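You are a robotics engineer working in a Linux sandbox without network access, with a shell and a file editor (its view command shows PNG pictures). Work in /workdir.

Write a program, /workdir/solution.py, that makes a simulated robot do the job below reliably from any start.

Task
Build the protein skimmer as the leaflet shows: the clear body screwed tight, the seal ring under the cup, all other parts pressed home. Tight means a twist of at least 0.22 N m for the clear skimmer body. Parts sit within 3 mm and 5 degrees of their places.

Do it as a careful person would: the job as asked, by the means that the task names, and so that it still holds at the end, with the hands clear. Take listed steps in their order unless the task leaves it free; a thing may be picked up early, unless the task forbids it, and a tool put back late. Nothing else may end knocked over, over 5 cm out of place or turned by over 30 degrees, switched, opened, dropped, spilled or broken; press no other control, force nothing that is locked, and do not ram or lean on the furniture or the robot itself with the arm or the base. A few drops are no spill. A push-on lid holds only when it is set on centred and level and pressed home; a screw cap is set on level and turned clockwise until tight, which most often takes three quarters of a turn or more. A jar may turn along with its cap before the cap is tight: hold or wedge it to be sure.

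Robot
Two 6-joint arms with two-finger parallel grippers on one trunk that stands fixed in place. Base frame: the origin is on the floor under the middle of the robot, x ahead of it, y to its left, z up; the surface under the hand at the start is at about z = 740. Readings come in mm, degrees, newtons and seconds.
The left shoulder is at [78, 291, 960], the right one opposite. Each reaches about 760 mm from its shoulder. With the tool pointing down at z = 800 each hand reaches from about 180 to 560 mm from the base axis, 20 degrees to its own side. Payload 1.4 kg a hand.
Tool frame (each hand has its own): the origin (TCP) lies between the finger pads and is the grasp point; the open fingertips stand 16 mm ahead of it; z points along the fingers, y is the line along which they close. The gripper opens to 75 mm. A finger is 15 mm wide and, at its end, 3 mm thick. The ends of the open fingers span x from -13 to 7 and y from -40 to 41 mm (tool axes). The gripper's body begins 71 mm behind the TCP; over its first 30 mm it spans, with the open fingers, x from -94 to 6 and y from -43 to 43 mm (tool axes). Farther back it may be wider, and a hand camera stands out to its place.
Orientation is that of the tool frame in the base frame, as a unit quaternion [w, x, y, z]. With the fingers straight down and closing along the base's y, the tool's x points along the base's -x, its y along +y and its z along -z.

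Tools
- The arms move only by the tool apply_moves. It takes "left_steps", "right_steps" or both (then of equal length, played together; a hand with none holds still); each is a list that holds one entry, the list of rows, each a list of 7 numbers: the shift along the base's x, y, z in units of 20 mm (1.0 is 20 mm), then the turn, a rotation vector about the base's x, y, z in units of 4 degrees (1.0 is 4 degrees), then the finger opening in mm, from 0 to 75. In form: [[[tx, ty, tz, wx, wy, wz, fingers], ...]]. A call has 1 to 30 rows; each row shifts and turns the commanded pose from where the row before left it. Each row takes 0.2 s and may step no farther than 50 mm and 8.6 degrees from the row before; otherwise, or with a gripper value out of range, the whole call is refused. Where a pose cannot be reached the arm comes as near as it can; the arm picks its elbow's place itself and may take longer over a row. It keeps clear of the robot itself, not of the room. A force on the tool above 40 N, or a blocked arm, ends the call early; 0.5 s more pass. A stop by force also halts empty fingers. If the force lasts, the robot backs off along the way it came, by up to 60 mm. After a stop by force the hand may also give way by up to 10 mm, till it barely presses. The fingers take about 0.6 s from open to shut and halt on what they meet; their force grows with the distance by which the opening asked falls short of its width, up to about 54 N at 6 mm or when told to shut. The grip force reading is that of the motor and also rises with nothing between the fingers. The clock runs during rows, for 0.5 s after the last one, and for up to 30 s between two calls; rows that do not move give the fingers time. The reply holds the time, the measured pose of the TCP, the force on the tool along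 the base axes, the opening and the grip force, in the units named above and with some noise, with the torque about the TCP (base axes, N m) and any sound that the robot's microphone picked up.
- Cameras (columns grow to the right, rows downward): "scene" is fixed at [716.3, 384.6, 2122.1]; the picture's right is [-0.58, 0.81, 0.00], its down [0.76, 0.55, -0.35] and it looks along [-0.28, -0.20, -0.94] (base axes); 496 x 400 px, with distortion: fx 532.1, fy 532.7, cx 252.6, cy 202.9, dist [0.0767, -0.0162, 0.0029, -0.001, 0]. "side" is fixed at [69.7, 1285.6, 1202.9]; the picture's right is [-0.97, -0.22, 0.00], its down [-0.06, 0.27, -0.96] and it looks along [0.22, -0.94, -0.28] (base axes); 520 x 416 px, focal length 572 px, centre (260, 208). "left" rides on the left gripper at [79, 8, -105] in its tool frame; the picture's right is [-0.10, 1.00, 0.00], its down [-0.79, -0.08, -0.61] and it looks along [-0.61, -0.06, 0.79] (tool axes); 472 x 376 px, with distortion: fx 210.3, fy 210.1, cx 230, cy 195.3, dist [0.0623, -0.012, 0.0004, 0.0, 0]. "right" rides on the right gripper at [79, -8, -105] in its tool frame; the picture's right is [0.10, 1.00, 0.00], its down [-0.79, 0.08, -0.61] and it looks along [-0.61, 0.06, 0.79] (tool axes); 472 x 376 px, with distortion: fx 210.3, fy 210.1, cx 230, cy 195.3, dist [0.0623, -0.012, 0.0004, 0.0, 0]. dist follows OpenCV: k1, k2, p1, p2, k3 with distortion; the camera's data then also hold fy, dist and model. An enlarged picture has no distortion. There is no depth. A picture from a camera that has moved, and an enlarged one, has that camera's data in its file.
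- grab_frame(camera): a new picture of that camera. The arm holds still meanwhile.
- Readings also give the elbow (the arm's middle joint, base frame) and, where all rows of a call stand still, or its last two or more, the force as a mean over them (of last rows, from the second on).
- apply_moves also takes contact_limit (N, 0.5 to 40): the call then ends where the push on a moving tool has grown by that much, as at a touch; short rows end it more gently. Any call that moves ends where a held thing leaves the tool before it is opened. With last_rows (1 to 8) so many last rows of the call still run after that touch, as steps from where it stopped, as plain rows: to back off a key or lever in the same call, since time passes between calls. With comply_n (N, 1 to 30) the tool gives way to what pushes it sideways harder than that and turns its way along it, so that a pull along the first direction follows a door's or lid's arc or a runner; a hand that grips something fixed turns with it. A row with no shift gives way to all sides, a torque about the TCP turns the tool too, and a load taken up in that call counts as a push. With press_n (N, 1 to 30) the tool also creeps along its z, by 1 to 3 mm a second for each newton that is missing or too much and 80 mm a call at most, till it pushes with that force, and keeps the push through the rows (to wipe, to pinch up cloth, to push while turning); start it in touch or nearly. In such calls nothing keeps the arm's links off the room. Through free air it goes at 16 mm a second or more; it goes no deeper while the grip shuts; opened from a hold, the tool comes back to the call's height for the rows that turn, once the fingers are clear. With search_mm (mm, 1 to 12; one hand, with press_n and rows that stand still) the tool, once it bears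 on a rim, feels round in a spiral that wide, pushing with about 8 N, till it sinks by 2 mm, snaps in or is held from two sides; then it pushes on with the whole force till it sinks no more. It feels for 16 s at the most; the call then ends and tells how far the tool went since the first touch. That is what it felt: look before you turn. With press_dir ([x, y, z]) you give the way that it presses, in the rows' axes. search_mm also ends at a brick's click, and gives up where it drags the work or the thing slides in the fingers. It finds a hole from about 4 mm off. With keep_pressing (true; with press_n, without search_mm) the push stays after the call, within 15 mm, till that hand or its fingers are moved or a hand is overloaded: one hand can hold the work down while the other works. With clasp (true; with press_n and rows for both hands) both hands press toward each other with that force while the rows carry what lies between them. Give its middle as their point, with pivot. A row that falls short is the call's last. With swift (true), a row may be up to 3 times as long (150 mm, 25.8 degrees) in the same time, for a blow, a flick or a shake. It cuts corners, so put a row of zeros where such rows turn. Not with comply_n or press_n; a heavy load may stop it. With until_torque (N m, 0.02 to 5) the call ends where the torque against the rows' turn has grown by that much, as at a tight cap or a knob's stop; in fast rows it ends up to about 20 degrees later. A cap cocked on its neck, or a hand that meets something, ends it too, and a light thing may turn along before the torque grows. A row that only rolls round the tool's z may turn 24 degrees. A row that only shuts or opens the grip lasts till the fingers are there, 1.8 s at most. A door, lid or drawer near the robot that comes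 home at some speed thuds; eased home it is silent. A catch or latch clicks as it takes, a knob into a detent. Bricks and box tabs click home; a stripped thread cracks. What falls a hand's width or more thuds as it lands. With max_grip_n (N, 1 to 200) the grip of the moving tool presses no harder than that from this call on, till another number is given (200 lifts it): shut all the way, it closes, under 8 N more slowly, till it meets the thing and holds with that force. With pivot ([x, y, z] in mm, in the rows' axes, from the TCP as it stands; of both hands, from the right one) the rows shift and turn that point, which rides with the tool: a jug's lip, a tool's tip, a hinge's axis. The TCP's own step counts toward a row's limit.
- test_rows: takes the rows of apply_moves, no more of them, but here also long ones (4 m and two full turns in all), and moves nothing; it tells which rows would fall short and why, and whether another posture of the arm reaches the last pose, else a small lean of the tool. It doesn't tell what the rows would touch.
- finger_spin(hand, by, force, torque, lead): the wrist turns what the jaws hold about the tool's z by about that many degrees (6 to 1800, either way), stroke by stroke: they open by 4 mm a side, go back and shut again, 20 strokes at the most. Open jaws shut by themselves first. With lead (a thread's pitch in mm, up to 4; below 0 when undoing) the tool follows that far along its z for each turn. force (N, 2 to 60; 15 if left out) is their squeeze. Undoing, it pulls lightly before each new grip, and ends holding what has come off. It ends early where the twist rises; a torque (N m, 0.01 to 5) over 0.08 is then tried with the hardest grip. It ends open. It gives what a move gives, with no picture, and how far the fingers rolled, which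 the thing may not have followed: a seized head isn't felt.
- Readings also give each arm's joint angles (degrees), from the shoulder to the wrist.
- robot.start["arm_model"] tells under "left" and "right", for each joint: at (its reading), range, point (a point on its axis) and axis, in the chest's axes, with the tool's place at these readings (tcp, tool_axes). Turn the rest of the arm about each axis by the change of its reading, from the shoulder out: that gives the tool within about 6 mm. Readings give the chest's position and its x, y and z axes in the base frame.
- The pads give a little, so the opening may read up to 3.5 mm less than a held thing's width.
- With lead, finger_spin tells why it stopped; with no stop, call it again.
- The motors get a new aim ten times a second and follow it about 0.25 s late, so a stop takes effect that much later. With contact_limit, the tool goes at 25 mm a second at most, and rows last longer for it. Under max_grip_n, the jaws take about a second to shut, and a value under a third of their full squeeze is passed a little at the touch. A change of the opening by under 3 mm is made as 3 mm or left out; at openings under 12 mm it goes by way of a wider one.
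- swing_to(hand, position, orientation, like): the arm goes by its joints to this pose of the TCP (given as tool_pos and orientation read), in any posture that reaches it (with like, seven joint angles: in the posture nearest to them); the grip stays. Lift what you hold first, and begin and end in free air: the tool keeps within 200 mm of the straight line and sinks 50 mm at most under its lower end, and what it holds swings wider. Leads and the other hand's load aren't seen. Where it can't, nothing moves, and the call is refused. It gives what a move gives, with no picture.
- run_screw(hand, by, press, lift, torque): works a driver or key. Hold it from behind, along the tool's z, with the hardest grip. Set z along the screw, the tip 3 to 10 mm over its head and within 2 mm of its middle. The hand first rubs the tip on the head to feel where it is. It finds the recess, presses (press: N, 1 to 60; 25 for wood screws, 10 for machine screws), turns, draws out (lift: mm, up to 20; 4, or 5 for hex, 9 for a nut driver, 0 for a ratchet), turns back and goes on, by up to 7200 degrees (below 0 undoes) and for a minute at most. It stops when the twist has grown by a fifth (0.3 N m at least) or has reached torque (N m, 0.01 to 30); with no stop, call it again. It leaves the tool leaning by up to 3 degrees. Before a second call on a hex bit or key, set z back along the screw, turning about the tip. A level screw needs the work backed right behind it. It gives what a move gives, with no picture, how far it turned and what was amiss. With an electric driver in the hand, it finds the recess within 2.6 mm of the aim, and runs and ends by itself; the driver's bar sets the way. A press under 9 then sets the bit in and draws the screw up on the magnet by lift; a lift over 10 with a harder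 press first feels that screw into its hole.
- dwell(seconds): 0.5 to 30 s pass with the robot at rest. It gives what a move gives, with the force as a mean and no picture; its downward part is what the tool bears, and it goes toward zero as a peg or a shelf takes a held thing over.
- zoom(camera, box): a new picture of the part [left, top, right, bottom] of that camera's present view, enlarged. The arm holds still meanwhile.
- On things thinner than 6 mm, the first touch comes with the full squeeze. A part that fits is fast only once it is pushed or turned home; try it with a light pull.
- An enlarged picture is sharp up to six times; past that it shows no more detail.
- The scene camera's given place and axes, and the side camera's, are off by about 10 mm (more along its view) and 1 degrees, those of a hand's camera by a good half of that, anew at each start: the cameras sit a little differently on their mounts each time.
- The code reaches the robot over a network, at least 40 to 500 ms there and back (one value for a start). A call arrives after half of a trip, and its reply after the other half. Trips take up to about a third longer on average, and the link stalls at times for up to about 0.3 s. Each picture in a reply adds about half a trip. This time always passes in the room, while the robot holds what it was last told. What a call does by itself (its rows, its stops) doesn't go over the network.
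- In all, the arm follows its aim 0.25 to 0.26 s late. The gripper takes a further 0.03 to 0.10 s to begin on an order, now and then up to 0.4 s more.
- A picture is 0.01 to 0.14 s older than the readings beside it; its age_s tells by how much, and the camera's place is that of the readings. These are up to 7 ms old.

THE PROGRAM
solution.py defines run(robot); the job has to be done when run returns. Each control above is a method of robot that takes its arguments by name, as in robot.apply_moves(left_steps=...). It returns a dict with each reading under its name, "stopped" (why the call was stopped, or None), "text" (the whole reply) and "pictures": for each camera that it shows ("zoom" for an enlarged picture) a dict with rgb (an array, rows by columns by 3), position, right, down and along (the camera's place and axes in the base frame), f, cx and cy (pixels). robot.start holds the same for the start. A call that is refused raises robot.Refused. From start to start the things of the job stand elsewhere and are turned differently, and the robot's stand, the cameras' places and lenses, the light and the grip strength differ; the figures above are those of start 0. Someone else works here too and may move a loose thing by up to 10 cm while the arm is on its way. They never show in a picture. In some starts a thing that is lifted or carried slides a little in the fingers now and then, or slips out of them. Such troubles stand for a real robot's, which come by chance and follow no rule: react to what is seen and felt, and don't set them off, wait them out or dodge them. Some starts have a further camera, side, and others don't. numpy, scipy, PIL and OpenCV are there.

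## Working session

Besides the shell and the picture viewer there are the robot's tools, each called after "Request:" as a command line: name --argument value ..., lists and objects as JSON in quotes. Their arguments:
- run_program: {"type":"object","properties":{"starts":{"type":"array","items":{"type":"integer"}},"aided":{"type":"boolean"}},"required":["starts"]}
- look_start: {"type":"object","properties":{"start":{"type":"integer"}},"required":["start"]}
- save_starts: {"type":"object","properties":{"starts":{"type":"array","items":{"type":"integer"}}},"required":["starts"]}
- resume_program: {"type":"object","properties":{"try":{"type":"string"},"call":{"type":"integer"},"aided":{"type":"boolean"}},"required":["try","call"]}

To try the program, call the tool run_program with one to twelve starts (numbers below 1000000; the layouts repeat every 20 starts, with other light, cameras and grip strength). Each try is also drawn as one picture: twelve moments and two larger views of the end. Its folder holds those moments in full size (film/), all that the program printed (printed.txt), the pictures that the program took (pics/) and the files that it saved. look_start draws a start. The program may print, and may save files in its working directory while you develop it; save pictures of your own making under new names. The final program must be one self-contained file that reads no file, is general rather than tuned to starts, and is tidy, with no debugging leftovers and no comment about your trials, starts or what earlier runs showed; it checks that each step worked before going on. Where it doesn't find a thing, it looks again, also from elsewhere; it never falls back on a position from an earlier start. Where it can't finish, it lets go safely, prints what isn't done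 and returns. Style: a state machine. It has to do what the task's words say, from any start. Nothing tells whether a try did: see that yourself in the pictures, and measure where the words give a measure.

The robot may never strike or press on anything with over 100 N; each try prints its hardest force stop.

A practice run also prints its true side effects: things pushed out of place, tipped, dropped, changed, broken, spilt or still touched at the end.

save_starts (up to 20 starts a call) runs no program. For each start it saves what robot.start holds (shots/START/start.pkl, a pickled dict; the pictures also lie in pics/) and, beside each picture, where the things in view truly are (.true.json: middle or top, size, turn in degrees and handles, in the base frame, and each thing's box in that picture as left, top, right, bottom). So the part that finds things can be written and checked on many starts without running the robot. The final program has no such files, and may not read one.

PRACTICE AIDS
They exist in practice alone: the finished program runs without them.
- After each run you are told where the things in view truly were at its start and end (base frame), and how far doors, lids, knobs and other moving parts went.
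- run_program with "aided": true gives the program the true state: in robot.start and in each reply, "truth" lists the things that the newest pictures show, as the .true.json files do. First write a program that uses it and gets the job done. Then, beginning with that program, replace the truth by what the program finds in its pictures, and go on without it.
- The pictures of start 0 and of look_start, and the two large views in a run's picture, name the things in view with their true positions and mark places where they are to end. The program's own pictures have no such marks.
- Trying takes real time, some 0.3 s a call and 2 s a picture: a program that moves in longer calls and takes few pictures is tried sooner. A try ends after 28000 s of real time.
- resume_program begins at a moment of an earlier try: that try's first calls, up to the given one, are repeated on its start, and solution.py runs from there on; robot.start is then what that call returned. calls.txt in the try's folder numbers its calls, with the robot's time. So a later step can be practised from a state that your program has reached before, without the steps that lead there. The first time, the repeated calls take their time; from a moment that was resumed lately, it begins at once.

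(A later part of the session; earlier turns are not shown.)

```bash
cd /workdir && cat src/i_plan.py
```

```text
# ------------------------------------------------------------------ planning

PINCH = vec(0, 0, 10.5)  # the middle of the finger pads


class Grasp(NamedTuple):
    """Where a part can be pinched."""
    height: float  # on its axis
    width: float  # of what lies between the pads
    shallow: float = 0.0  # how much nearer to the fingertips than the middle of the pads
    dip: float = 0.0  # how much deeper the fingertips then go, unless they meet what the part lies on
    out: float = 0.0  # how far off the axis, for a part that is taken by its wall
    x: float = 0.0  # where that axis is in the part
    makeshift: bool = False  # good only for moving the part about on the table

    @property
    def opening(self):
        return min(75.0, self.width + 17)

    def hold(self, turn, lean=0.0, sign=1):
        """The tool's pose in the part's frame."""
        pinch = pose(self.x * EX + self.height * EZ) @ spin(2, turn) @ pose(np.multiply.outer(sign * self.out, EY))
        return pinch @ spin(1, math.pi - lean) @ pose(-PINCH - EZ * self.shallow)


class Seat(NamedTuple):
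    """Where a part goes. Heights are those of its origin in the frame of the part that takes it."""
    onto: str
    x: float
    home: float
    mouth: float  # where the two first meet
    clear: float  # where it has passed all that it goes over
    radius: float  # of the joint
    drop: float = 0.0  # how far above home it is let go


GRASPS = {
    "base": [Grasp(44, 20), Grasp(37, 28, x=DRAIN_X, makeshift=True), Grasp(60, 18, x=PUMP_X, makeshift=True)],
    "plate": [Grasp(14.5, 18), Grasp(17, 18)],
    "body": [Grasp(130.5, 38), Grasp(132, 38), Grasp(102, 48, makeshift=True), Grasp(78, 55, makeshift=True),
             Grasp(4.5, 4.7, shallow=3, out=36.6, makeshift=True)],
    "ring": [Grasp(2, 4.6, shallow=7.5, dip=3, out=22)],
    "cup": [Grasp(46, 59)],
    "lid": [Grasp(20, 13), Grasp(22, 13)],
    "pipe": [Grasp(98, 20)],
    "knob": [Grasp(14, 28), Grasp(18, 28)],
    "tube": [Grasp(80, 7.8, shallow=5, dip=1.5)],
    "muffler": [Grasp(27, 26), Grasp(21, 26, shallow=3.5, makeshift=True)],
}
COLLAR = Grasp(116.5, 49)  # round the collar on the body's neck, which carries the ring
SEATS = {"plate": Seat("base", 0, 48, 62, 62, 5), "body": Seat("base", 0, 34, 45, 68, 34),
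         "ring": Seat("body", 0, 117, 135, 135, 19, 24), "cup": Seat("body", 0, 121, 135, 135, 19),
         "lid": Seat("cup", 0, 55, 61.6, 61.6, 26), "pipe": Seat("base", DRAIN_X, 28, 44, 44, 10),
         "knob": Seat("pipe", 0, 99, 114.4, 114.4, 10), "tube": Seat("base", PUMP_X, 50, 66, 66, 4),
         "muffler": Seat("tube", 0, 86, 100, 100, 4)}
BACK_OFF, LEAST_BACK_OFF, LIFT, HOVER = 45.0, 18.0, 40.0, 16.0


class Move(NamedTuple):
    """An arm takes a part with its tool at `hold` in the part's frame, and brings it to `goal`, or else home."""
    side: str
    grasp: Grasp
    hold: np.ndarray
    goal: Optional[np.ndarray]


def backed(T, distance):
    return T @ pose((0, 0, -distance))


def upright(T):
    """The same pose of a round thing, with its y level."""
    return T if T[2, 2] > 0.99 else pose(T[:3, 3]) @ spin(2, azimuth(T[:3, 2])) @ spin(1, angle_between(T[:3, 2], EZ))


def home_pose(name, base):
    """Where a part belongs if the base stands at a pose."""
    if name == "base":
        return base
    return home_pose(SEATS[name].onto, base) @ pose((SEATS[name].x, 0, SEATS[name].home))


class Planner:
    """Chooses grasps, places and ways that the arms can manage without touching anything."""

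    def __init__(self, parts, arms):
        self.parts, self.arms = parts, arms
        self.near_edge = 300.0
        self.mishaps = []  # tool poses at which something has gone wrong

    def obstacles(self, *without):
        return [TRUNK] + [part for part in self.parts.values()
                          if part.known and part.name not in without and not isinstance(part.parent, Linkage)]

    def other(self, arm):
        return self.arms["right" if arm.side == "left" else "left"]

    @staticmethod
    def gaps(arm, q, things, opening=None, laden=True, most=60.0):
        """The room that an arm has at each of some joint readings, to the things and to the table."""
        centres, radii = arm.balls(q, opening, laden)
        radii = radii + 4 * (radii > 12.6)
        turret = (norm(centres - SHOULDER[arm.side]) - radii)[..., :-Arm.LINK_BALLS].min(-1) - 85
        return np.minimum(clearance(centres, radii, things, most), turret), (centres[..., 2] - radii).min(-1) - TABLE

    def effort(self, arm, tools, things, grasp, rise):
        """How awkward each tool pose is to come to, along the fingers and from above; infinite if it can't be."""
        costs = np.full(len(tools), np.inf)
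        q = arm.linkage.solve(np.stack([tools, backed(tools, BACK_OFF / 2), backed(tools, BACK_OFF),
                                        shifted(tools, EZ * rise)], 1))
        room = joint_room(q).min(1) / DEG
        fine = np.flatnonzero(room > 2.5)
        if len(fine):
            around, under = (g.min(1) for g in self.gaps(arm, q[fine], things, grasp.opening, False, 16))
            around = np.minimum(around, self.gaps(arm, q[fine, 0], things, grasp.width, False, 16)[0] + 1)
            cost = (np.maximum(10 - room[fine], 0) / 5) ** 2 + (np.maximum(16 - around, 0) / 7) ** 2 \
                + ((q[fine, 0, 4:] / (100 * DEG)) ** 2).sum(1) * 0.5 + 5 * np.maximum(0.3 - under, 0)
            costs[fine] = np.where((around > 2.5) & (under > -3), cost, np.inf)
        return costs

    def misgivings(self, tools):
        """What speaks against tool poses besides the effort: jaws that are not level, and mishaps nearby."""
        return 20 * tools[:, 2, 1] ** 2 + sum(3.0 * (gap(tools, T)[0] < 50) * (gap(tools, T)[1] < 25 * DEG)
                                              for T in self.mishaps)

    def stances(self, name, T, things, fitting=False):
        """The ways to hold a part that is at T: for each arm and kind of hold, the cost and the best hold."""
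        found, rise, leans, turns = {}, LIFT, range(-170, 181, 10), range(0, 360, 15)
        if name == "ring" and not fitting and T[2, 3] > TABLE + 10:  # the fingers close between the holder's rails
            turns, things = (90, 270), [thing for thing in things if thing is not self.parts["holder"]]
        if fitting:
            seat = SEATS[name]
            T, rise = shifted(T, seat.drop * EZ), seat.clear - seat.home + HOVER
            leans = [0] if name == "body" else range(-50, 51, 10)
        for rank, grasp in enumerate(GRASPS[name]):
            if fitting and grasp.makeshift:
                continue
            kinds = np.array(list(itertools.product(leans, (1, -1) if grasp.out else (1,), turns)))
            tools = (upright(T) if name in ROUND else T) @ grasp.hold(kinds[:, 2] * DEG, kinds[:, 0] * DEG, kinds[:, 1])
            sound = (tools[:, 2, 2] < (0.2 if name == "body" else -0.4)) & (np.abs(tools[:, 2, 1]) < 0.72)
            hand = hand_balls(round(grasp.width + 5))
            sound[sound] = clearance(at(tools[sound], hand[:, :3]), hand[:, 3], [Thing(SHAPES[name], T)], 2) > 1.2
            kinds, tools = kinds[sound], tools[sound]
            steep = np.arccos(-tools[:, 2, 2].clip(-1, 1)) / ((22 if fitting else 45) * DEG)
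            extra = steep ** 2 + self.misgivings(tools) + 0.2 * rank + 1.5 * grasp.makeshift
            for arm in self.arms.values():
                costs = self.effort(arm, tools, things, grasp, rise) + extra
                for k in np.argsort(costs)[:np.isfinite(costs).sum()]:
                    kind = (arm.side, grasp, *kinds[k, :2 if name in ROUND else 3])
                    found.setdefault(kind, (costs[k], inv(T) @ tools[k]))
        return found

    def stages(self, name, things):
        """Poses in which a part can rest at roomy spots: some in easy reach of each arm, some in reach of both."""
        grid = np.stack(np.meshgrid(np.arange(max(self.near_edge + 55, 260), 560, 25), np.arange(-475.0, 480, 25)), -1)
        grid = grid.reshape(-1, 2)
        column = np.stack([np.c_[grid, np.full(len(grid), TABLE + z)] for z in (8, 50, 100)], 1)
        room = np.minimum(clearance(column, 0.0, things, 120), grid[:, 0] - self.near_edge + 30)
        left, right = (norm(grid - shoulder[:2]) for shoulder in SHOULDER.values())
        spots = []
        for far in (np.abs(left - 320), np.abs(right - 320), np.maximum(left, right) - 380) * 2:
            merit = room - 0.35 * far - sum(200 * (norm(grid - spot) < 70) for spot in spots)
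            spots.append(grid[np.where(room > 45, merit, merit - 500).argmax()])
        poses = [resting(name, slant, yaw * DEG, spot) for spot in spots
                 for slant in RESTS[name] if slant < 120
                 for yaw in (range(0, 360, 30) if slant or name not in ROUND else (0,))]
        return [T for T in poses if clearance(at(T, skin(name)[:, :3]), 2.0, things) > 18]

    def next_move(self, name):
        """The first move of the cheapest series of moves that brings a part home."""
        part, things = self.parts[name], self.obstacles(name)
        home = self.stances(name, home_pose(name, self.parts["base"].T), things, fitting=True)
        starts = self.stances(name, part.T, things)

        def link(here, there):
            shared = [key for key in here if key in there]
            return min(((3 + here[key][0] + there[key][0], key) for key in shared), default=(np.inf, None))

        best, key = link(starts, home)
        goal = None
        if best > 7:
            stages = self.stages(name, self.obstacles(name))
            ways = [self.stances(name, T, things) for T in stages]
            rolls = [3.0 * (T[2, 2] < 0.9) for T in stages]
            remaining = [roll + link(way, home)[0] for way, roll in zip(ways, rolls)]
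            for _ in range(2):
                onward = sorted(range(len(ways)), key=remaining.__getitem__)[:30]
                remaining = [min([remaining[i]] + [rolls[i] + link(way, ways[k])[0] + remaining[k] for k in onward])
                             for i, way in enumerate(ways)]
            for T, way, rest in zip(stages, ways, remaining):
                cost, first = link(starts, way)
                if cost + rest < best:
                    best, key, goal = cost + rest, first, T
        if key is None:
            raise Trouble(f"there is no way to bring the {name} home")
        self.cost = best
        return Move(*key[:2], starts[key][1], goal)

    def lay_by(self, arm, grasp):
        """A move that sets the held part down as it is held."""
        stages = self.stages(arm.held.name, self.obstacles())
        costs = [self.placing(arm, grasp, T, LIFT)[0] + 3.0 * (T[2, 2] < 0.9) for T in stages]
        if min(costs, default=np.inf) == np.inf:
            raise Trouble(f"there is no place to set the {arm.held.name} down")
        return Move(arm.side, grasp, inv(arm.held.local), stages[np.argmin(costs)])

    def site_cost(self, site, names):
        """How awkward it is to take these parts, and to fit them, with the base at a site."""
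        cost = 0.0
        built = [Thing(SHAPES[name], home_pose(name, site)) for name in ["base", *SEATS] if name not in names]
        for k, name in enumerate(names):
            things = self.obstacles(*(n for n in ["base", *SEATS] if n not in names[k + 1:])) + built
            homes = self.stances(name, home_pose(name, site), things, fitting=True)
            starts = self.stances(name, self.parts[name].T, things)
            direct = min((starts[key][0] + homes[key][0] for key in starts if key in homes), default=np.inf)
            staged = 5 + sum(min((c for c, _ in ways.values()), default=50) for ways in (starts, homes))
            cost += min(direct, staged)
            built.append(Thing(SHAPES[name], home_pose(name, site)))
        return cost

    def base_move(self, names):
        """A move that brings the base to where these parts can be fitted more easily, if that is worth it."""
        base, things = self.parts["base"], self.obstacles("base")
        sites = np.array([standing(x, y, yaw=yaw * DEG) for x in range(270, 480, 15) for y in range(-200, 201, 20)
                          for yaw in range(0, 360, 15)])
        shell = at(sites, skin("base")[::2, :3])
        inside = shell[..., 0].min(1) > self.near_edge + 15
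        sites, shell = sites[inside], shell[inside]
        room = clearance(shell, 0.0, things)
        reach = np.array([norm(sites[:, :2, 3] - shoulder[:2]) for shoulder in SHOULDER.values()])
        rough = (np.maximum(reach - 390, 0) ** 2).sum(0) / 2500 + (np.maximum(reach.min(0) - 390, 0) / 20) ** 2 \
            + ((60 - room) / 25) ** 2 + 1.5 * (1 - sites[:, 1, 0])
        starts = self.stances("base", base.T, things)
        best, move, tried = self.site_cost(base.T, names) - 3, None, []
        for site in sites[np.argsort(np.where(room > 14, rough, np.inf))[:min(300, (room > 14).sum())]]:
            if any(gap(site, other)[0] < 45 and gap(site, other)[1] < 40 * DEG for other in tried):
                continue
            tried.append(site)
            ends = self.stances("base", site, things)
            cost, key = min(((starts[key][0] + ends[key][0], key) for key in starts if key in ends), default=(99, None))
            cost += self.site_cost(site, names) if key else np.inf
            if cost < best:
                best, move = cost, Move(*key[:2], starts[key][1], site)
            if len(tried) >= (6 if best < 60 else 20):
                break
        self.cost = best
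        return move

    def placing(self, arm, grasp, goal, rise):
        """The cost and the best tool pose to bring the held part to a goal; a round part may be spun for it."""
        part = arm.held
        turns = np.arange(0, 360, 5) * DEG if part.name in ROUND else np.zeros(1)
        tools = shifted(goal, arm.overhang * EZ) @ spin(2, turns) @ inv(part.local)
        costs = self.effort(arm, tools, self.obstacles(), grasp, rise) + self.misgivings(tools)
        return costs.min(), tools[costs.argmin()]

    def sweep(self, arm, tool, seat, step):
        """Tool poses, a step apart, as far as the arm can turn about a seat's axis; half a turn at most."""
        tools = seat @ spin(2, np.arange(0, math.pi / abs(step)) * step) @ inv(seat) @ tool
        q, lifted = arm.linkage.solve(np.array([tools, backed(tools, LEAST_BACK_OFF)]))
        around = self.gaps(arm, q, self.obstacles("body", "plate"), GRASPS["body"][0].opening, False)[0]
        room = np.min([joint_room(q) / DEG - 5, joint_room(lifted) / DEG - 2, around - 10], 0)
        jumps = np.abs(np.diff(q, axis=0)).max(1) > 4 * abs(step)
        return tools[:1 + np.r_[jumps | (room[1:] < 0) & (room[1:] <= room[:-1]), True].argmax()]

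    def astride(self, jaws):
        """A move that brings the fingers round the body's collar, closing as nearly along a direction as may be."""
        turns, leans = np.array(list(itertools.product(range(0, 360, 15), range(-20, 21, 10)))).T * DEG
        holds = COLLAR.hold(turns, leans)
        tools = self.parts["body"].T @ holds
        extra = (leans / (15 * DEG)) ** 2 - 8 * (tools[:, :3, 1] @ jaws) ** 2
        costs = np.array([self.effort(arm, tools, self.obstacles("body", "ring"), COLLAR, LIFT) + extra
                          for arm in self.arms.values()])
        if costs.min() == np.inf:
            raise Trouble("no hand can reach the body's neck")
        side, k = np.unravel_index(costs.argmin(), costs.shape)
        return Move(list(self.arms)[side], COLLAR, holds[k], None)

    def way_out(self, arm):
        """A tool pose close by that gets an arm clear, if there is one: back along the fingers, or up with a load."""
        tools = [shifted(arm.T, LIFT * EZ), backed(arm.T, BACK_OFF)][::1 if arm.held else -1]
        tools = np.array(tools + [blend(arm.T, T, 0.5) for T in tools])
        q = arm.linkage.solve(tools)
        things = self.obstacles() + [self.other(arm).bulk()]
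        least = min(20, *self.gaps(arm, arm.q, things))
        fine = (joint_room(q) > DEG) & (np.minimum(*self.gaps(arm, q, things)) > least)
        return tools[fine.argmax()] if fine.any() else None

    def lookout(self, arm, point, marks, worker_q):
        """Joint readings from which an arm's camera sees marks around a point, across the working camera's view."""
        worker = self.other(arm)
        busy = [worker.bulk(q) for q in worker_q]
        bearing, rise, distance, skew = np.array(list(itertools.product(
            np.arange(0, 360, 15) * DEG, vec(14, 26, 40) * DEG, (220, 290, 380), vec(-25, 0, 25) * DEG))).T
        eyes = point + distance[:, None] * (heading(bearing) * np.cos(rise)[:, None] + EZ * np.sin(rise)[:, None])
        mount = vec(79, 0, -105)
        q = arm.linkage.solve(tool_pose(eyes, bearing + math.pi + skew, 72 * DEG - rise) @ pose(-mount))
        fine = np.flatnonzero(joint_room(q) > 4 * DEG)
        around, under = self.gaps(arm, q[fine], self.obstacles() + busy, 75)
        fine = fine[np.minimum(around, under) > 35]
        own = at(worker.linkage.chain(worker_q[0])[0], mount) - point
        costs = 2 * np.cos(bearing - azimuth(own)) ** 2 + distance / 200 + rise + np.abs(skew)
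        fingers = Thing(worker.fingers.shape, worker.linkage.chain(worker_q[0])[0])
        centres, radii = worker.balls(worker_q[0], laden=False)
        hiding = self.obstacles() + [fingers, Thing([Balls(centres[radii > 12.6], radii[radii > 12.6])], np.eye(4))]
        fine = fine[np.argsort(costs[fine])[:60]]
        for k in fine:
            costs[k] += 8 * np.mean(cast(hiding, eyes[k], unit(marks - eyes[k]))[0] < norm(marks - eyes[k]) - 2)
        return q[fine[np.argsort(costs[fine])[:3]]]

    def route(self, arm, goal):
        """Joint readings by way of which an arm comes to a goal with room to spare."""
        things = self.obstacles() + [self.other(arm).bulk()]
        ends = np.array([arm.q, goal])
        nodes = list(ends)
        at_ends = np.minimum(*self.gaps(arm, ends, things))
        for q, room in zip(ends, at_ends):
            T = arm.linkage.chain(q)[0]
            inward = unit((SHOULDER[arm.side] - T[:3, 3]) * LEVEL)
            nodes += [arm.linkage.solve(shifted(T, EZ * up + inward * back))
                      for up, back in ((50, 0), (110, 0), (40, 90), (120, 80), (200, 50), (220, 150))]
            if room < 30:
                aside = shifted(T, 35 * heading(np.arange(0, 360, 45) * DEG) + 10 * EZ)
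                postures = arm.linkage.solve(aside)
                k = np.argmax(self.gaps(arm, postures, things)[0] - 100 * (joint_room(postures) < 2 * DEG))
                nodes += [arm.linkage.solve(shifted(aside[k], EZ * up)) for up in (0, 60, 140)]
        for yaw in np.linspace(*ends[:, 0], 4):
            nodes += [arm.linkage.solve(tool_pose(SHOULDER[arm.side] + heading(yaw) * out + EZ * up, yaw, lean * DEG))
                      for out, up, lean in ((200, 40, 0), (260, 140, 25), (380, 190, 55))]
        nodes = np.array(nodes)
        nodes[2:] = nodes[2:].clip(JOINT_LOW + 5 * DEG, JOINT_HIGH - 5 * DEG)
        apart = norm((nodes[:, None] - nodes) * vec(420, 420, 360, 240, 190, 90))

        def price(a, b):
            q = np.linspace(nodes[a], nodes[b], 2 + int(apart[a, b] / 18))
            room = np.minimum(*self.gaps(arm, q, things))
            from_ends = norm((q[:, None] - ends) * vec(420, 420, 360, 240, 190, 90))
            wanted = np.minimum((at_ends - 3 + 0.1 * from_ends).min(1), 24)
            if (room < np.minimum(wanted, 10)).any():
                return np.inf
            toll = 1 + (np.maximum(45 - room, 0) / 15) ** 2
            if arm.held:  # a load is best kept low and over the table
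                x, _, z = at(arm.linkage.chain(q)[0], arm.held.local[:3, 3]).T
                toll += (np.maximum(self.near_edge + 60 - x, 0) / 30) ** 2 + ((z - TABLE) / 150) ** 2
            return 40 + 80 * np.maximum(wanted - room, 0).max() + apart[a, b] * toll.mean()

        queue, done = [(0.0, 0.0, [0], True)], set()
        while queue:
            _, spent, path, priced = heapq.heappop(queue)
            node = path[-1]
            if node in done:
                continue
            if not priced:
                spent += price(path[-2], node)
                if np.isfinite(spent):
                    heapq.heappush(queue, (spent + apart[node, 1], spent, path, True))
            elif node == 1:
                return nodes[path[1:]]
            else:
                done.add(node)
                for onward in set(range(len(nodes))) - done:
                    guess = spent + 40 + apart[node, onward] + apart[onward, 1]
                    heapq.heappush(queue, (guess, spent, path + [onward], False))
        raise Trouble(f"there is no free way for the {arm.side} arm")
```

```bash
cd /workdir && cat src/z_dev.py; cat dev.sh build.sh tr.sh; cat tmp/sub.py tmp/job.py tmp/sum.py
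```

```text
# ---- development wrapper (not in the final program)
import pickle, time, io, os, traceback
np.set_printoptions(precision=2, suppress=True, linewidth=200, legacy="1.25")
RESUME = None
STOP_AT = None
#OPTIONS
LOG = {"calls": [], "sights": [], "states": []}
COUNT = [0]
TRUTH = {}
NAMES={'skimmer base':'base','black seal ring':'ring','red bubble plate':'plate','clear skimmer body':'body','collection cup':'cup','red cup lid':'lid','grey drain pipe':'pipe','red level knob':'knob','blue air tube':'tube','white air muffler':'muffler','skimmer parts holder':'holder'}
_print = print
def print(*a, **k):
    def f(x):
        if isinstance(x, (float, np.floating)): return "%.2f" % x
        if isinstance(x, tuple): return "(" + ", ".join(str(f(y)) for y in x) + ")"
        return x
    with open("trace.txt", "a") as out: _print("[%d]" % COUNT[0], *map(f, a), file=out)
    if a and isinstance(a[0], str) and (":" in a[0] or a[0].startswith("The")): _print("[%d]" % COUNT[0], *map(f, a))

class Recorder:
    def __init__(self, robot):
        self._robot, self.start, self.Refused = robot, robot.start, robot.Refused
    def __getattr__(self, name):
        if name.startswith("_"): raise AttributeError(name)
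        def call(**kw):
            reply = getattr(self._robot, name)(**kw)
            COUNT[0] += 1
            slim = {k: v for k, v in reply.items() if k != "pictures"}
            slim["pictures"] = {c: {k: v for k, v in p.items() if k != "rgb"} for c, p in reply.get("pictures", {}).items()}
            LOG["calls"].append((COUNT[0], name, kw, slim))
            for t in reply.get("truth") or []:
                if t["name"] in NAMES: TRUTH[NAMES[t["name"]]] = t
            if name not in ("zoom", "grab_frame"):
                side = kw.get("hand") or ("left" if "left_steps" in kw else "right")
                rows = kw.get(side + "_steps", [[]])[0]
                extra = {k: v for k, v in reply.items() if "sound" in k or "heard" in k}
                print("   ~", name[:5], side[0], len(rows), "t%.0f" % reply["time_s"], np.array(reply[side + "_tool_pos"]), "F", np.array(reply[side + "_ft_force"]),
                      "M", np.array(reply[side + "_ft_torque"]), "w", reply[side + "_width"], reply[side + "_grasp_force"], (reply["stopped"] or "")[:70], extra or "", [l for l in reply["text"].split("\n") if "out of reach" in l or "felt" in l] or "")
            return reply
        return call

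class _P(pickle.Pickler):
    def persistent_id(self, o):
        if isinstance(o, type) and globals().get(o.__name__) is o and o.__module__ == Assembly.__module__: return ("class", o.__name__)
        if isinstance(o, Recorder): return ("robot", 0)
        if isinstance(o, np.ndarray) and o.ndim == 3 and o.size > 100000: return ("none", 0)
        if isinstance(o, list):
            for n, s in SHAPES.items():
                if o is s: return ("shape", n)
def _load(data, robot):
    class U(pickle.Unpickler):
        def persistent_load(self, i):
            return {"class": lambda: globals()[i[1]], "robot": lambda: robot, "none": lambda: None, "shape": lambda: SHAPES[i[1]]}[i[0]]()
    return U(io.BytesIO(data)).load()

_fits = []
_Fit_init = Fit.__init__
def _fit(self, *a, **k):
    _Fit_init(self, *a, **k); _fits.append(self)
Fit.__init__ = _fit
_sight = Eyes.sight
def _logged_sight(self, view, camera, part, *a, **k):
    del _fits[:]
    C, T0 = camera.T.copy(), part.T.copy()
    world = [(p.name, p.T.copy(), 0) for p in self.parts.values() if p.known and p is not part] + [("fingers", m.fingers.T.copy(), m.width) for m in self.arms.values() if m.fingers is not part]
    result = _sight(self, view, camera, part, *a, **k)
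    best = max(_fits, key=lambda f: f.support - f.surprise / 200) if _fits else None
    group = bool(a and a[0] or k.get("group"))
    if best is not None:
        LOG["sights"].append(dict(call=COUNT[0], world=world, cam=camera.name, part=part.name, group=group, result=result, C=C, T0=T0, T=best.T, width=self.arms[camera.name].width if camera.name in self.arms else 0,
                                  support=best.support, surprise=best.surprise, count=best.count))
        _seen.append("%s%s%s %.2f/%.0f/%d/%.1f" % ("*" if group else "", part.name, "" if result == SEEN else "!" + result, best.support, best.surprise, best.count, norm(best.twist[:3])))
    else: _seen.append(part.name + "-")
    return result
_seen = []
Eyes.sight = _logged_sight
def _wrap_look(name):
    inner = getattr(Eyes, name)
    def outer(self, cam, *a, **k):
        del _seen[:]
        r = inner(self, cam, *a, **k)
        print("   o", name, cam, "; ".join(_seen))
        return r
    setattr(Eyes, name, outer)
for _n in ("look", "glance"): _wrap_look(_n)

JOB = [None]
_follow = Arm.follow_up
def _follow_up(self, reply, options):
    try: return _follow(self, reply, options)
    finally:
        job = JOB[0]
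        if job and job.part and job.part.name in SEATS and self is job.arm and job.misfit()[0] < 8 and job.misfit()[1] < 30: print("        misfit", job.misfit())
Arm.follow_up = _follow_up
class _Stop(BaseException): pass
def _wrap_state(name):
    inner = getattr(Assembly, name)
    @functools.wraps(inner)
    def outer(self, *a):
        JOB[0] = self
        buf = io.BytesIO(); _P(buf).dump(self)
        part = self.part.name if self.part else ""
        LOG["states"].append((COUNT[0], name, part, buf.getvalue()))
        if TRUTH and part in TRUTH and name not in ("reach", "close_in"):
            t, b = TRUTH[part], TRUTH.get("base", {})
            print("   truth", t["centre"], t["tilt"], t["yaw"], t["foot_top_z"], "base", b.get("centre"), b.get("yaw"), b.get("tilt"))
        print("==", name, part, self.arm.side if self.arm else "", "wall %.0f cpu %.0f" % (time.time() - T0[0], time.process_time()), self.misfit() if part in SEATS else "")
        if STOP_AT and STOP_AT(self, name, part): raise _Stop
        return inner(self, *a)
    setattr(Assembly, name, outer)
for _n in "survey calibrate choose reach close_in grasp set_down line_up press screw set_on regrip tamp slip_on release recover finish give_up put_by explore feel".split():
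    if hasattr(Assembly, _n): _wrap_state(_n)
T0 = [time.time()]

def run(robot):
    robot = Recorder(robot)
    try:
        if RESUME:
            def off(r):
                log = pickle.load(open("/workdir/runs/%s/log.pkl" % r[0], "rb"))
                last = [c[3] for c in log["calls"] if c[0] <= r[1] and "time_s" in c[3]][-1]
                return abs(last["time_s"] - robot.start.get("time_s", 0))
            chosen = min(RESUME, key=off) if isinstance(RESUME, list) else RESUME
            log = pickle.load(open("/workdir/runs/%s/log.pkl" % chosen[0], "rb"))
            call, state, _, data = [s for s in log["states"] if s[0] == chosen[1] and (len(chosen) < 3 or s[1] == chosen[2])][0]
            COUNT[0] = call
            job = _load(data, robot)
            job.run(getattr(job, state))
        else:
            Assembly(robot).run()
    except _Stop:
        pass
    except Exception:
        _print(traceback.format_exc())
    finally:
        pickle.dump(LOG, open("log.pkl", "wb"))
        _print("wall %.0f cpu %.0f calls %d" % (time.time() - T0[0], time.process_time(), COUNT[0]))
#!/bin/bash
# usage: dev.sh 'python option lines' -> solution.py with the development wrapper
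cd /workdir; python3 - "$1" <<'P'
import sys
open('tmp/z.py','w').write(open('src/z_dev.py').read().replace('#OPTIONS',sys.argv[1]))
P
./build.sh src/[a-y]_*.py tmp/z.py
#!/bin/bash
# usage: build.sh file... -> solution.py
cd /workdir; for f in "$@"; do cat $f; echo; echo; done | sed -e :a -e '/^\n*$/{$d;N;ba' -e '}' > solution.py; python3 -c "import ast;ast.parse(open('/workdir/solution.py').read())"
#!/bin/bash
# tr.sh run from to [grep -v pattern]
awk -v a=$2 -v b=$3 '{n=substr($1,2)+0} n>=a&&n<=b' runs/$1/trace.txt | grep -v -E "${4:-zzzz}" | sed -E 's/ +/ /g; s/\[ /[/g; s/ \]/]/g; s/ wall [0-9]+ cpu [0-9]+//; s/ ~ apply//; s/ o look/ o/; s/ o glance/ g/; s/\.00\b//g; s/ t[0-9]+ / /; s/[a-z]+-(; |$)//g; s/\.([],]| )/\1/g; s/\.0([],])/\1/g' | awk '/^\[[0-9]+\] misfit/{printf " m%s", substr($0,index($0,"misfit")+6); next} {printf "%s%s", (NR>1?"\n":""), substr($0,1,200)} END{print ""}'
def sub(f,a,b,n=1):
    f='/workdir/src/'+f if '/' not in f else f
    s=open(f).read(); assert s.count(a)>=1,(f,a); open(f,'w').write(s.replace(a,b) if n==0 else s.replace(a,b,n))
def between(f,a,b,new):
    f='/workdir/src/'+f
    s=open(f).read(); i=s.index(a); j=s.index(b,i+1) if b else len(s); open(f,'w').write(s[:i]+new+s[j:])
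exec(open('/workdir/exp/dev.py').read())
import io
np.set_printoptions(precision=2, suppress=True, linewidth=200, legacy="1.25")
def load_job(run, call, state=None):
    log = run_log(run)
    c, st, part, data = [s for s in log["states"] if s[0] == call and (state is None or s[1] == state)][0]
    class U(pickle.Unpickler):
        def persistent_load(self, i):
            return {"class": lambda: globals()[i[1]], "robot": lambda: None, "none": lambda: None, "shape": lambda: SHAPES[i[1]]}[i[0]]()
    return U(io.BytesIO(data)).load()
"""compact verdict of runs: sum.py 033"""
import sys,glob,os,re
for d in sorted(glob.glob('/workdir/runs/%s_start*'%sys.argv[1]),key=lambda s:int(s.split('start')[-1])):
    t=open(d+'/trace.txt').read()
    n=lambda s:len(re.findall('== '+s,t))
    print(os.path.basename(d),{s:n(s) for s in ('set_down','put_by','feel','tamp','regrip','recover')})
```

```bash
cd /workdir && cat src/g_arm.py; cat src/d_vision.py
```

```text
# ------------------------------------------------------------------ moving an arm


class Trouble(Exception):
    """A step did not go as it should."""


def reported_pose(reply, side):
    return pose(reply[side + "_tool_pos"], Rotation.from_quat(np.roll(reply[side + "_orientation"], -1)).as_matrix())


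class Friction:
    """Learns how far each joint stays behind its command: a bias, and a band on either side of it."""
    SCATTER = vec(0.07, 0.12, 0.15, 0.13, 0.1, 0.12) * DEG

    def __init__(self):
        self.values = np.c_[np.zeros(6), vec(0.2, 0.45, 0.65, 0.5, 0.3, 0.3) * DEG]
        self.P = np.tile(np.diag([0.6, 0.2]) ** 2, (6, 1, 1)) * DEG ** 2

    def lag(self, sense):
        return self.values[:, 0] + sense * self.values[:, 1]

    def forget(self, change):
        """Bias and band change with the posture."""
        self.P += np.diag([0.3, 0.1]) ** 2 * DEG ** 2 * min(1.0, np.abs(change).max())

    def learn(self, sense, shortfall):
        H = np.c_[np.ones(6), sense]
        self.P[:, 0, 0] += (0.4 * self.SCATTER) ** 2
        PH = np.einsum("jab,jb->ja", self.P, H)
        K = PH / ((PH * H).sum(1) + self.SCATTER ** 2)[:, None]
        self.values += K * shortfall[:, None]
        self.values[:, 1] = np.maximum(self.values[:, 1], 0.1 * DEG)
        self.P -= K[:, :, None] * PH[:, None]


class Arm:
    """One arm. It is steered joint by joint, so that friction and softness can be allowed for."""
    STIFFNESS = vec(80, 80, 80, 16, 10, 10) * 1000  # N mm for a radian
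    LINK_BALLS = 11  # the last of its spheres, which fill the links

    def __init__(self, robot, belief, side):
        self.robot, self.side = robot, side
        self.sign = 1 if side == "left" else -1
        self.command = reported_pose(robot.start, side)
        self.command_known = False
        self.linkage = Linkage(belief, side, joints(side, self.command))
        self.fingers = Part(belief, "fingers")
        self.fingers.put(self.T, self.linkage)
        self.friction, self.sense = Friction(), np.zeros(6)
        self.opening, self.held, self.held_width = 75.0, None, 0.0
        self.heard = ""
        self.read(robot.start)

    @property
    def T(self):
        return self.linkage.T

    @property
    def q(self):
        return self.linkage.q

    @property
    def weight(self):
        return WEIGHTS.get(self.held.name, 0.0) if self.held else 0.0

    @property
    def overhang(self):
        """How far the fingertips, with a little to spare, stand out below the held part."""
        return max(0.0, 1 - at(inv(self.held.local), FINGER_END)[:, 2].min())

    def read(self, reply):
        q = joints(self.side, reported_pose(reply, self.side))
        self.friction.forget(q - self.q)
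        self.linkage.advance(q)
        self.width = reply[self.side + "_width"]
        self.force = np.array(reply.get(self.side + "_mean force", reply[self.side + "_ft_force"]))
        self.torque = np.array(reply[self.side + "_ft_torque"])
        self.fingers.shape = finger_shape(self.width)

    def balls(self, q, opening=None, laden=True):
        """Spheres that fill the arm, and what it holds, at some joint readings: centres and radii."""
        T, points, axes = self.linkage.chain(q)
        hand = hand_balls(round(self.width if opening is None else opening))
        if self.held and laden:
            load = skin(self.held.name)
            hand = np.vstack([hand, np.c_[at(self.held.local, load[:, :3]), load[:, 3]]])
        shoulder, elbow, knuckle, wrist = (points[..., k, :] for k in (1, 2, 3, 4))
        motor = wrist + 0.2 * (knuckle - wrist)
        links = [(shoulder + s * (elbow - shoulder), 50) for s in (0.4, 0.7, 1.0)]
        links += [(elbow + s * (knuckle - elbow), 58 - 18 * s) for s in (0.2, 0.4, 0.6, 0.8, 1.0)]
        links += [(wrist, 38), (motor + 50 * axes[..., 4, :], 35), (motor + 78 * axes[..., 4, :], 35)]
        centres = np.concatenate([at(T, hand[:, :3]), np.stack([centre for centre, _ in links], -2)], -2)
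        return centres, np.r_[hand[:, 3], [radius for _, radius in links]]

    def bulk(self, q=None):
        """The arm as a thing in the way."""
        return Thing([Balls(*self.balls(self.q if q is None else q))], np.eye(4))

    def send(self, commands, stride=45.0, **options):
        """Plays commanded joint angles as rows, each at most `stride` long."""
        poses, last = [], joints(self.side, self.command)
        for q in np.clip(commands, JOINT_LOW + 0.4 * DEG, JOINT_HIGH - 0.4 * DEG):
            for n in itertools.count(1):
                steps = forward(self.side, np.linspace(last, q, n + 1))
                distance, angle = gap(steps[:-1], steps[1:])
                if distance.max() < stride and angle.max() < min(8.0, 2 + stride / 5) * DEG:
                    break
            poses += list(steps[1:])
            last = q
        for first in range(0, len(poses), 30):
            rows = []
            for T in poses[first:first + 30]:
                twist = twist_between(self.command, T, self.command[:3, 3])
                rows.append([*(twist[:3] / 20).tolist(), *(twist[3:] / (4 * DEG)).tolist(), self.opening])
                self.command = T
            self.follow_up(self.robot.apply_moves(**{self.side + "_steps": [rows]}, **options), options)

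    def follow_up(self, reply, options):
        """Takes in the reply to a move, and raises Trouble where it ended in a way that was not asked for."""
        self.read(reply)
        self.heard += reply.get("heard", "")
        short = "out of reach" in reply["text"]
        if reply["stopped"] or short or "press_n" in options:
            self.command, self.command_known = forward(self.side, self.lead(self.q, 0)), False
        if self.held and self.width < self.held_width - 0.4 * min(self.held_width, 12):
            self.lose()
        stopped = reply["stopped"] or ""
        harmless = "search_mm" in options or "left the tool" in stopped and not self.held
        if short or stopped and not harmless:
            raise Trouble(f"the {self.side} arm was stopped: {stopped or 'out of reach'}")

    def lose(self):
        part, self.held = self.held, None
        part.forget()
        raise Trouble(f"the {part.name} has slipped out of the fingers")

    def pin_command(self):
        """Makes the commanded pose known again, by commanding it outright."""
        if not self.command_known:
            quaternion = np.roll(Rotation.from_matrix(self.command[:3, :3]).as_quat(), 1)
            self.follow_up(self.robot.swing_to(
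                hand=self.side, position=self.command[:3, 3].tolist(), orientation=quaternion.tolist()), {})
            self.command_known = True

    def travel(self, route):
        """Goes through free air by way of some joint readings, with a short halt at each."""
        self.send([self.lead(q, 0) for q in route for _ in range(2)][:-1], 32.0 if self.held else 45.0)
        self.sense = np.zeros(6)
        self.pin_command()

    def grip(self, opening):
        self.opening = float(opening)
        self.send([joints(self.side, self.command)] * 2)
        self.pin_command()

    def yield_to(self, q, force, point):
        """How far the commands must lie beyond the joints for the tool to press on a point with a force."""
        _, points, axes = self.linkage.chain(q)
        return cross(axes, point - points) @ force / self.STIFFNESS

    def lead(self, q, sense):
        """The command that brings the joints to q, against their friction and the weight of what is held."""
        command = q + self.friction.lag(sense)
        if self.weight:
            centre = at(self.linkage.chain(q)[0] @ self.held.local, middle(self.held.name))
            command += self.yield_to(q, self.weight * EZ, centre)
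        return command

    def trace(self, poses, force=np.zeros(3), point=np.zeros(3)):
        """Takes the tool through true poses, one a row, pressing on a point with a force."""
        commands, last = [], self.q
        for q, force in zip(self.linkage.solve(np.array(poses)), np.broadcast_to(force, (len(poses), 3))):
            moves = np.abs(q - last) > 0.12 * DEG
            self.sense, last = np.where(moves, np.sign(q - last), self.sense), np.where(moves, q, last)
            commands.append(self.lead(q, self.sense) + self.yield_to(q, force, point))
        self.send(commands)

    def glide(self, goal, step):
        """Takes the tool straight to a true pose."""
        distance, angle = gap(self.T, goal)
        n = max(1, math.ceil(distance / step), math.ceil(angle / (step / 3 * DEG)))
        self.trace([blend(self.T, goal, k / n) for k in range(1, n + 1)])

    def miss(self, goal, point, onward):
        """How far the tool is off a pose at a point: across a direction, with its turn added, and along it."""
        twist = twist_between(self.T, goal, point)
        return vec(norm(cross(twist[:3], onward)) + 0.4 * norm(twist[3:]) / DEG, abs(twist[:3] @ onward))

    def settle(self, goal, point, onward, tolerance, tries=3):
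        """Eases the tool into a pose, with each joint at the edge of its friction, ready to go onward."""
        q = self.linkage.solve(goal)
        run_up = q - self.linkage.solve(shifted(goal, -4 * onward))
        self.sense = np.where(run_up < 0, -1.0, 1.0)
        run_up = self.sense * np.maximum(np.abs(run_up), 0.3 * DEG)
        unspoilt = copy.deepcopy(self.friction)
        for _ in range(tries):
            back, ahead = self.lead(q - run_up, -self.sense), self.lead(q, self.sense)
            self.send([back + s * (ahead - back) for s in (0, 0, 0.3, 0.55, 0.72, 0.85, 0.94, 1)])
            self.friction.learn(self.sense, q - self.q)
            if (self.miss(goal, point, onward) < tolerance).all():
                return
        if tries > 2 and self.miss(goal, point, onward).max() > 4.5:  # it is held up by more than friction
            self.friction = unspoilt
# ------------------------------------------------------------------ pictures and edge fitting

# Colours as multiples of the table's red, green and blue.
COLOURS = np.array([(1, 1, 1), (1, 1, 1), (2.35, 1.7, 1.25), (2.1, 0.36, 0.26), (0.45, 0.33, 0.25),
                    (0.85, 0.68, 0.56), (2.2, 1.3, 0.65), (0.35, 0.62, 1.05), (1.2, 1.12, 1.03),
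                    (1.28, 1.17, 1.1), (0.5, 0.37, 0.28)])
FAINT = (UNKNOWN, BLUE_TOP, CLEAR, MILKY)
DARK = 0.1  # what is darker drowns in grain
COLOUR_SPREAD = 0.15 + 0.02 * np.eye(3)  # of a step in colour: shade upsets its lightness far more than its hue
LIGHTNESS = unit(vec(1, 0.6, 0.3))


def shaded(colour, up):
    """The look of faces whose normals point upward by so much."""
    depth = np.where(np.isin(colour, FAINT), 0.1, 0.32)
    return COLOURS[colour] * (1 - depth * (1 - np.maximum(up, -0.4)))[:, None]


def table_colour(rgb):
    """The usual colour of the bluish pixels."""
    pixels = cv2.blur(rgb, (5, 5))[::4, ::4].reshape(-1, 3).astype(float) + 1
    blueness = pixels[:, 2] / pixels[:, 0]
    usable = (pixels[:, 2] > 35) & (pixels[:, 2] < 1.7 * pixels[:, 1])
    chosen = usable & (blueness > 0.85 * np.percentile(blueness[usable], 90)) if usable.any() else ~usable
    return np.median(pixels[chosen], 0)


class View:
    """A picture as from a pinhole camera at pose T, in multiples of the table's colour."""

    def __init__(self, picture, table=None):
        rgb = np.ascontiguousarray(picture["rgb"])
        self.f, self.centre = picture["f"], vec(picture["cx"], picture["cy"])
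        if picture.get("dist") is not None:
            K = np.array([[self.f, 0, self.centre[0]], [0, self.f, self.centre[1]], [0, 0, 1]])
            lens = K.copy()
            lens[1, 1] = picture.get("fy", self.f)
            maps = cv2.initUndistortRectifyMap(lens, np.asarray(picture["dist"], float), None, K,
                                               rgb.shape[1::-1], cv2.CV_32FC1)
            rgb = cv2.remap(rgb, *maps, cv2.INTER_LINEAR, borderMode=cv2.BORDER_REPLICATE)
        u, _, v = np.linalg.svd(np.column_stack([picture["right"], picture["down"], picture["along"]]))
        self.T = pose(picture["position"], u @ v)
        self.rgb = rgb
        self.size = vec(*rgb.shape[1::-1])
        self.table = table_colour(rgb) if table is None else table
        self.image = (rgb / self.table).astype(np.float32)
        self.blurred = {}

    @property
    def origin(self):
        return self.T[:3, 3]

    def project(self, points):
        p = at(inv(self.T), points)
        return self.centre + self.f * p[..., :2] / np.maximum(p[..., 2:], 1.0)

    def rays(self, pixels):
        p = (np.asarray(pixels, float) - self.centre) / self.f
        return unit(np.concatenate([p, np.ones_like(p[..., :1])], -1)) @ self.T[:3, :3].T

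    def on_level(self, pixels, z):
        rays = self.rays(pixels)
        return self.origin + rays * (z - self.origin[2]) / np.minimum(rays[..., 2:], -1e-3)

    def shows(self, pixels, margin=2):
        return ((pixels >= margin) & (pixels <= self.size - 1 - margin)).all(-1)

    def sample(self, pixels, blur):
        if blur not in self.blurred:
            self.blurred[blur] = cv2.GaussianBlur(self.image, (0, 0), blur)
        return cv2.remap(self.blurred[blur], pixels.astype(np.float32), None, cv2.INTER_LINEAR,
                         borderMode=cv2.BORDER_REPLICATE)


class Outline:
    """The edges of one thing that a view should show, and the change of colour across each."""

    def __init__(self, view, thing, world, spacing=5.0, side=1.5):
        self.view, self.thing = view, thing
        eye = view.origin
        spacing *= norm(thing.origin - eye) / view.f
        parts = [(at(T, p), t @ T[:3, :3].T, np.full(len(p), solid.colour))
                 for solid in thing.shape if solid.fitted for T in [thing.T @ solid.place]
                 for p, t in solid.edges(at(inv(T), eye), spacing)]
        points, tangents, colours = (np.concatenate(c) for c in zip(*parts))
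        pixels = view.project(points)
        along = view.project(points + tangents * 0.1) - pixels
        distance = np.linalg.norm(points - eye, axis=1)
        keep = view.shows(pixels) & (np.linalg.norm(along, axis=1) * distance > 0.025 * view.f)
        keep[keep] = cast(world, eye, view.rays(pixels[keep]))[0] > distance[keep] - 0.6
        points, pixels, colours = points[keep], pixels[keep], colours[keep]
        normals = unit(along[keep])[:, ::-1] * vec(-1, 1)
        (_, c0, up0), (_, c1, up1) = (cast(world, eye, view.rays(pixels + s * normals)) for s in (-side, side))
        a, b = shaded(c0, up0), shaded(c1, up1)
        change = (b - a) / ((a + b) / 2 + DARK)
        unknown = (c0 == UNKNOWN) | (c1 == UNKNOWN) | (c0 == CLEAR) | (c1 == CLEAR)
        faint = np.isin(c0, FAINT) & np.isin(c1, FAINT)
        probe = np.where(faint[:, None], np.sign(change[:, :1]) * LIGHTNESS, change @ np.linalg.inv(COLOUR_SPREAD))
        contrast = (probe * change).sum(1) / np.maximum(norm(change), 1.0)
        clear = colours == CLEAR
        keep = ((c0 == colours) | (c1 == colours)) & (faint | ~clear) & (norm(change) > 0.12)
        keep &= ((c0 != FINGER) & (c1 != FINGER)) | (colours == FINGER)
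        self.local, self.normals = at(inv(thing.T), points[keep]), normals[keep]
        self.probe = probe[keep] / contrast[keep, None]
        pale = ((c0 == WHITE) | (c1 == WHITE)) & (c0 != BLUE_TOP) & (c1 != BLUE_TOP)
        self.leniency = np.select([unknown | (c0 == c1), pale], [0.8, 0.4], 0.0)[keep]
        self.trust = np.select([clear, c0 == c1, unknown], [0.3, 0.4, 0.7], 1.0)[keep]

    def __len__(self):
        return len(self.local)

    def points(self):
        return at(self.thing.T, self.local)

    def pixels(self):
        return self.view.project(self.points())

    def steps(self, pixels, blur, evenly=False):
        """How much of the expected step in colour shows at these pixels (one row for each edge point), and
        how much of any step. Steps count against the colour on the spot, or `evenly` against a row's mean."""
        across = self.normals[:, None] * blur
        a, b = self.view.sample(pixels - across, blur), self.view.sample(pixels + across, blur)
        level = (a + b) / 2 + DARK
        step = (b - a) / (0.55 * (level.mean(1, keepdims=True) if evenly else level))
        return (step * self.probe[:, None]).sum(2), norm(step) / 0.45

    def scores(self, shifts, blur):
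        """How well the outline suits the picture when moved by each of these shifts (0 to 1)."""
        if len(self) < 8:
            return np.zeros(len(shifts))
        expected, any_step = self.steps(self.pixels()[:, None] + shifts, blur)
        steps = np.maximum(expected / 0.8, np.minimum(any_step, 1) * (self.leniency[:, None] ** 2))
        return self.trust @ np.minimum(steps, 1) / self.trust.sum()

    def search(self, reach):
        """Finds up to three edges in the picture across from each edge point."""
        pixels = self.pixels()
        offsets = np.arange(-reach - 1, reach + 1.5)
        line = pixels[:, None] + offsets[:, None] * self.normals[:, None]
        along = self.normals[:, None, ::-1] * vec(1.5, -1.5)
        expected, any_step = np.mean([self.steps(line + k * along, 0.9, True) for k in (-1, 0, 1)], 0)
        steps = np.maximum(expected, any_step * self.leniency[:, None])
        before, middle, after = steps[:, :-2], steps[:, 1:-1], steps[:, 2:]
        strength = np.maximum(np.minimum(expected, 1), np.minimum(any_step, 1) * self.leniency[:, None])[:, 1:-1]
        peaks = np.where((middle > before) & (middle >= after) & (strength > 0.15), strength, 0)
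        where = offsets[1:-1] + 0.5 * (before - after) / np.minimum(before - 2 * middle + after, -1e-6)
        best = np.argsort(-peaks * np.exp(-0.5 * (offsets[1:-1] / reach) ** 2), 1)[:, :3]
        self.strength = np.take_along_axis(peaks, best, 1)
        self.found = np.take_along_axis(where, best, 1) + (pixels * self.normals).sum(1)[:, None]

    def misfit(self, slack):
        """Each point's distance from its likeliest edge, and the weight that this deserves."""
        misses = self.found - (self.pixels() * self.normals).sum(1)[:, None]
        weights = self.strength / (1 + (misses / slack) ** 2) ** 2
        best = weights.argmax(1)[:, None]
        return np.take_along_axis(misses, best, 1)[:, 0], np.take_along_axis(weights, best, 1)[:, 0] * self.trust

    def slopes(self, pivot):
        """Change of each point's place along its normal, in pixels, for a twist of the thing about a pivot."""
        points = self.points()
        p = at(inv(self.view.T), points)
        depth = np.c_[self.normals, -(self.normals * p[:, :2]).sum(1) / p[:, 2]]
        shift = (depth * self.view.f / p[:, 2:]) @ self.view.T[:3, :3].T
        return np.c_[shift, cross(points - pivot, shift)]

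    def support(self):
        """The share of the outline that has an edge right on it."""
        if len(self) < 8:
            return 0.0
        misses = self.found - (self.pixels() * self.normals).sum(1)[:, None]
        slack = max(1.3, 0.4 * self.view.f / norm(self.points().mean(0) - self.view.origin))
        met = (np.minimum(self.strength / 0.45, 1) * (np.abs(misses) < slack)).max(1)
        return float(np.average(met, weights=self.trust ** 2))


def spreads(shift, turn, axes=np.eye(3)):
    """The six twists, as columns, that stand for one standard deviation along and about some axes."""
    return np.kron(np.eye(2), axes) * np.r_[np.broadcast_to(shift, 3), np.broadcast_to(turn, 3)]


class Fit:
    """Moves a thing till its outline lies on a picture's edges; `basis` holds the twists that come cheap."""

    def __init__(self, view, thing, others, basis, pivot, start=np.zeros(6), reaches=(8, 4, 3)):
        ghost = Thing(thing.shape, twisted(thing.T, basis @ start, pivot))
        used, H = start.copy(), np.eye(6)
        for reach in reaches:
            outline = Outline(view, ghost, [ghost] + others)
            if len(outline) < 8:
                break
            outline.search(reach)
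            for slack in np.geomspace(reach * 0.7, max(0.9, reach * 0.2), 5):
                misses, weights = outline.misfit(slack)
                J = outline.slopes(pivot + basis[:3] @ used) @ basis
                weights = weights / (1.5 * max(1.0, slack / 2)) ** 2
                H = np.eye(6) + J.T @ (J * weights[:, None])
                used += np.linalg.solve(H, J.T @ (misses * weights) - used)
                ghost.T = twisted(thing.T, basis @ used, pivot)
        self.T, self.twist, self.surprise = ghost.T, basis @ used, float(used @ used)
        self.covariance = basis @ np.linalg.solve(H, basis.T)
        self.support, self.count = outline.support(), len(outline)


def best_shifts(view, things, others, reach, count=1):
    """The shifts in pixels, up to `reach`, that lay the things' outlines best on the picture."""
    stride = max(1, math.ceil(reach / 14))
    blur = max(0.9, 0.7 * stride)
    grid = np.arange(-math.ceil(reach / stride), math.ceil(reach / stride) + 1) * float(stride)
    shifts = np.stack(np.meshgrid(grid, grid), -1).reshape(-1, 2)
    outlines = [Outline(view, thing, things + others, spacing=8, side=max(1.5, blur)) for thing in things]
    scores = sum(o.scores(shifts, blur) * len(o) for o in outlines)
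    scores = (scores * (1 - 0.15 * (shifts ** 2).sum(1) / reach ** 2)).reshape(len(grid), -1).astype(np.float32)
    peaks = np.where(scores >= cv2.dilate(scores, np.ones((5, 5))), scores, -1).ravel()
    order = np.argsort(-peaks)[:count]
    return shifts[order[peaks[order] >= min(0.6 * peaks.max(), peaks.max())]]


def attempts(view, thing, others, outline, basis, pivot):
    """Fits of a thing from several starts: slid across the picture, and also turned if its turn is in much doubt."""
    slide = (view.project(pivot + 0.01 * basis[:3].T) - view.project(pivot)).T / 0.01
    unslide = np.linalg.pinv(slide)
    far = min(3.5 * np.linalg.norm(slide, 2), 150.0)
    warps = outline.slopes(pivot) @ basis @ (np.eye(6) - unslide @ slide)
    warp = np.percentile(norm(warps), 75)
    reach = int(np.clip(2 * warp + far / 12 + 1, 3, 20))
    for start in np.outer((0, -1, 1, -2, 2) if warp > 8 else 0, np.linalg.svd(warps, full_matrices=False)[2][0]):
        ghost = Thing(thing.shape, twisted(thing.T, basis @ start, pivot))
        for shift in best_shifts(view, [ghost], others, far, 3) if far > 2.5 else np.zeros((1, 2)):
            yield Fit(view, thing, others, basis, pivot, start + unslide @ shift, (reach, max(3, reach // 2), 3))
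```

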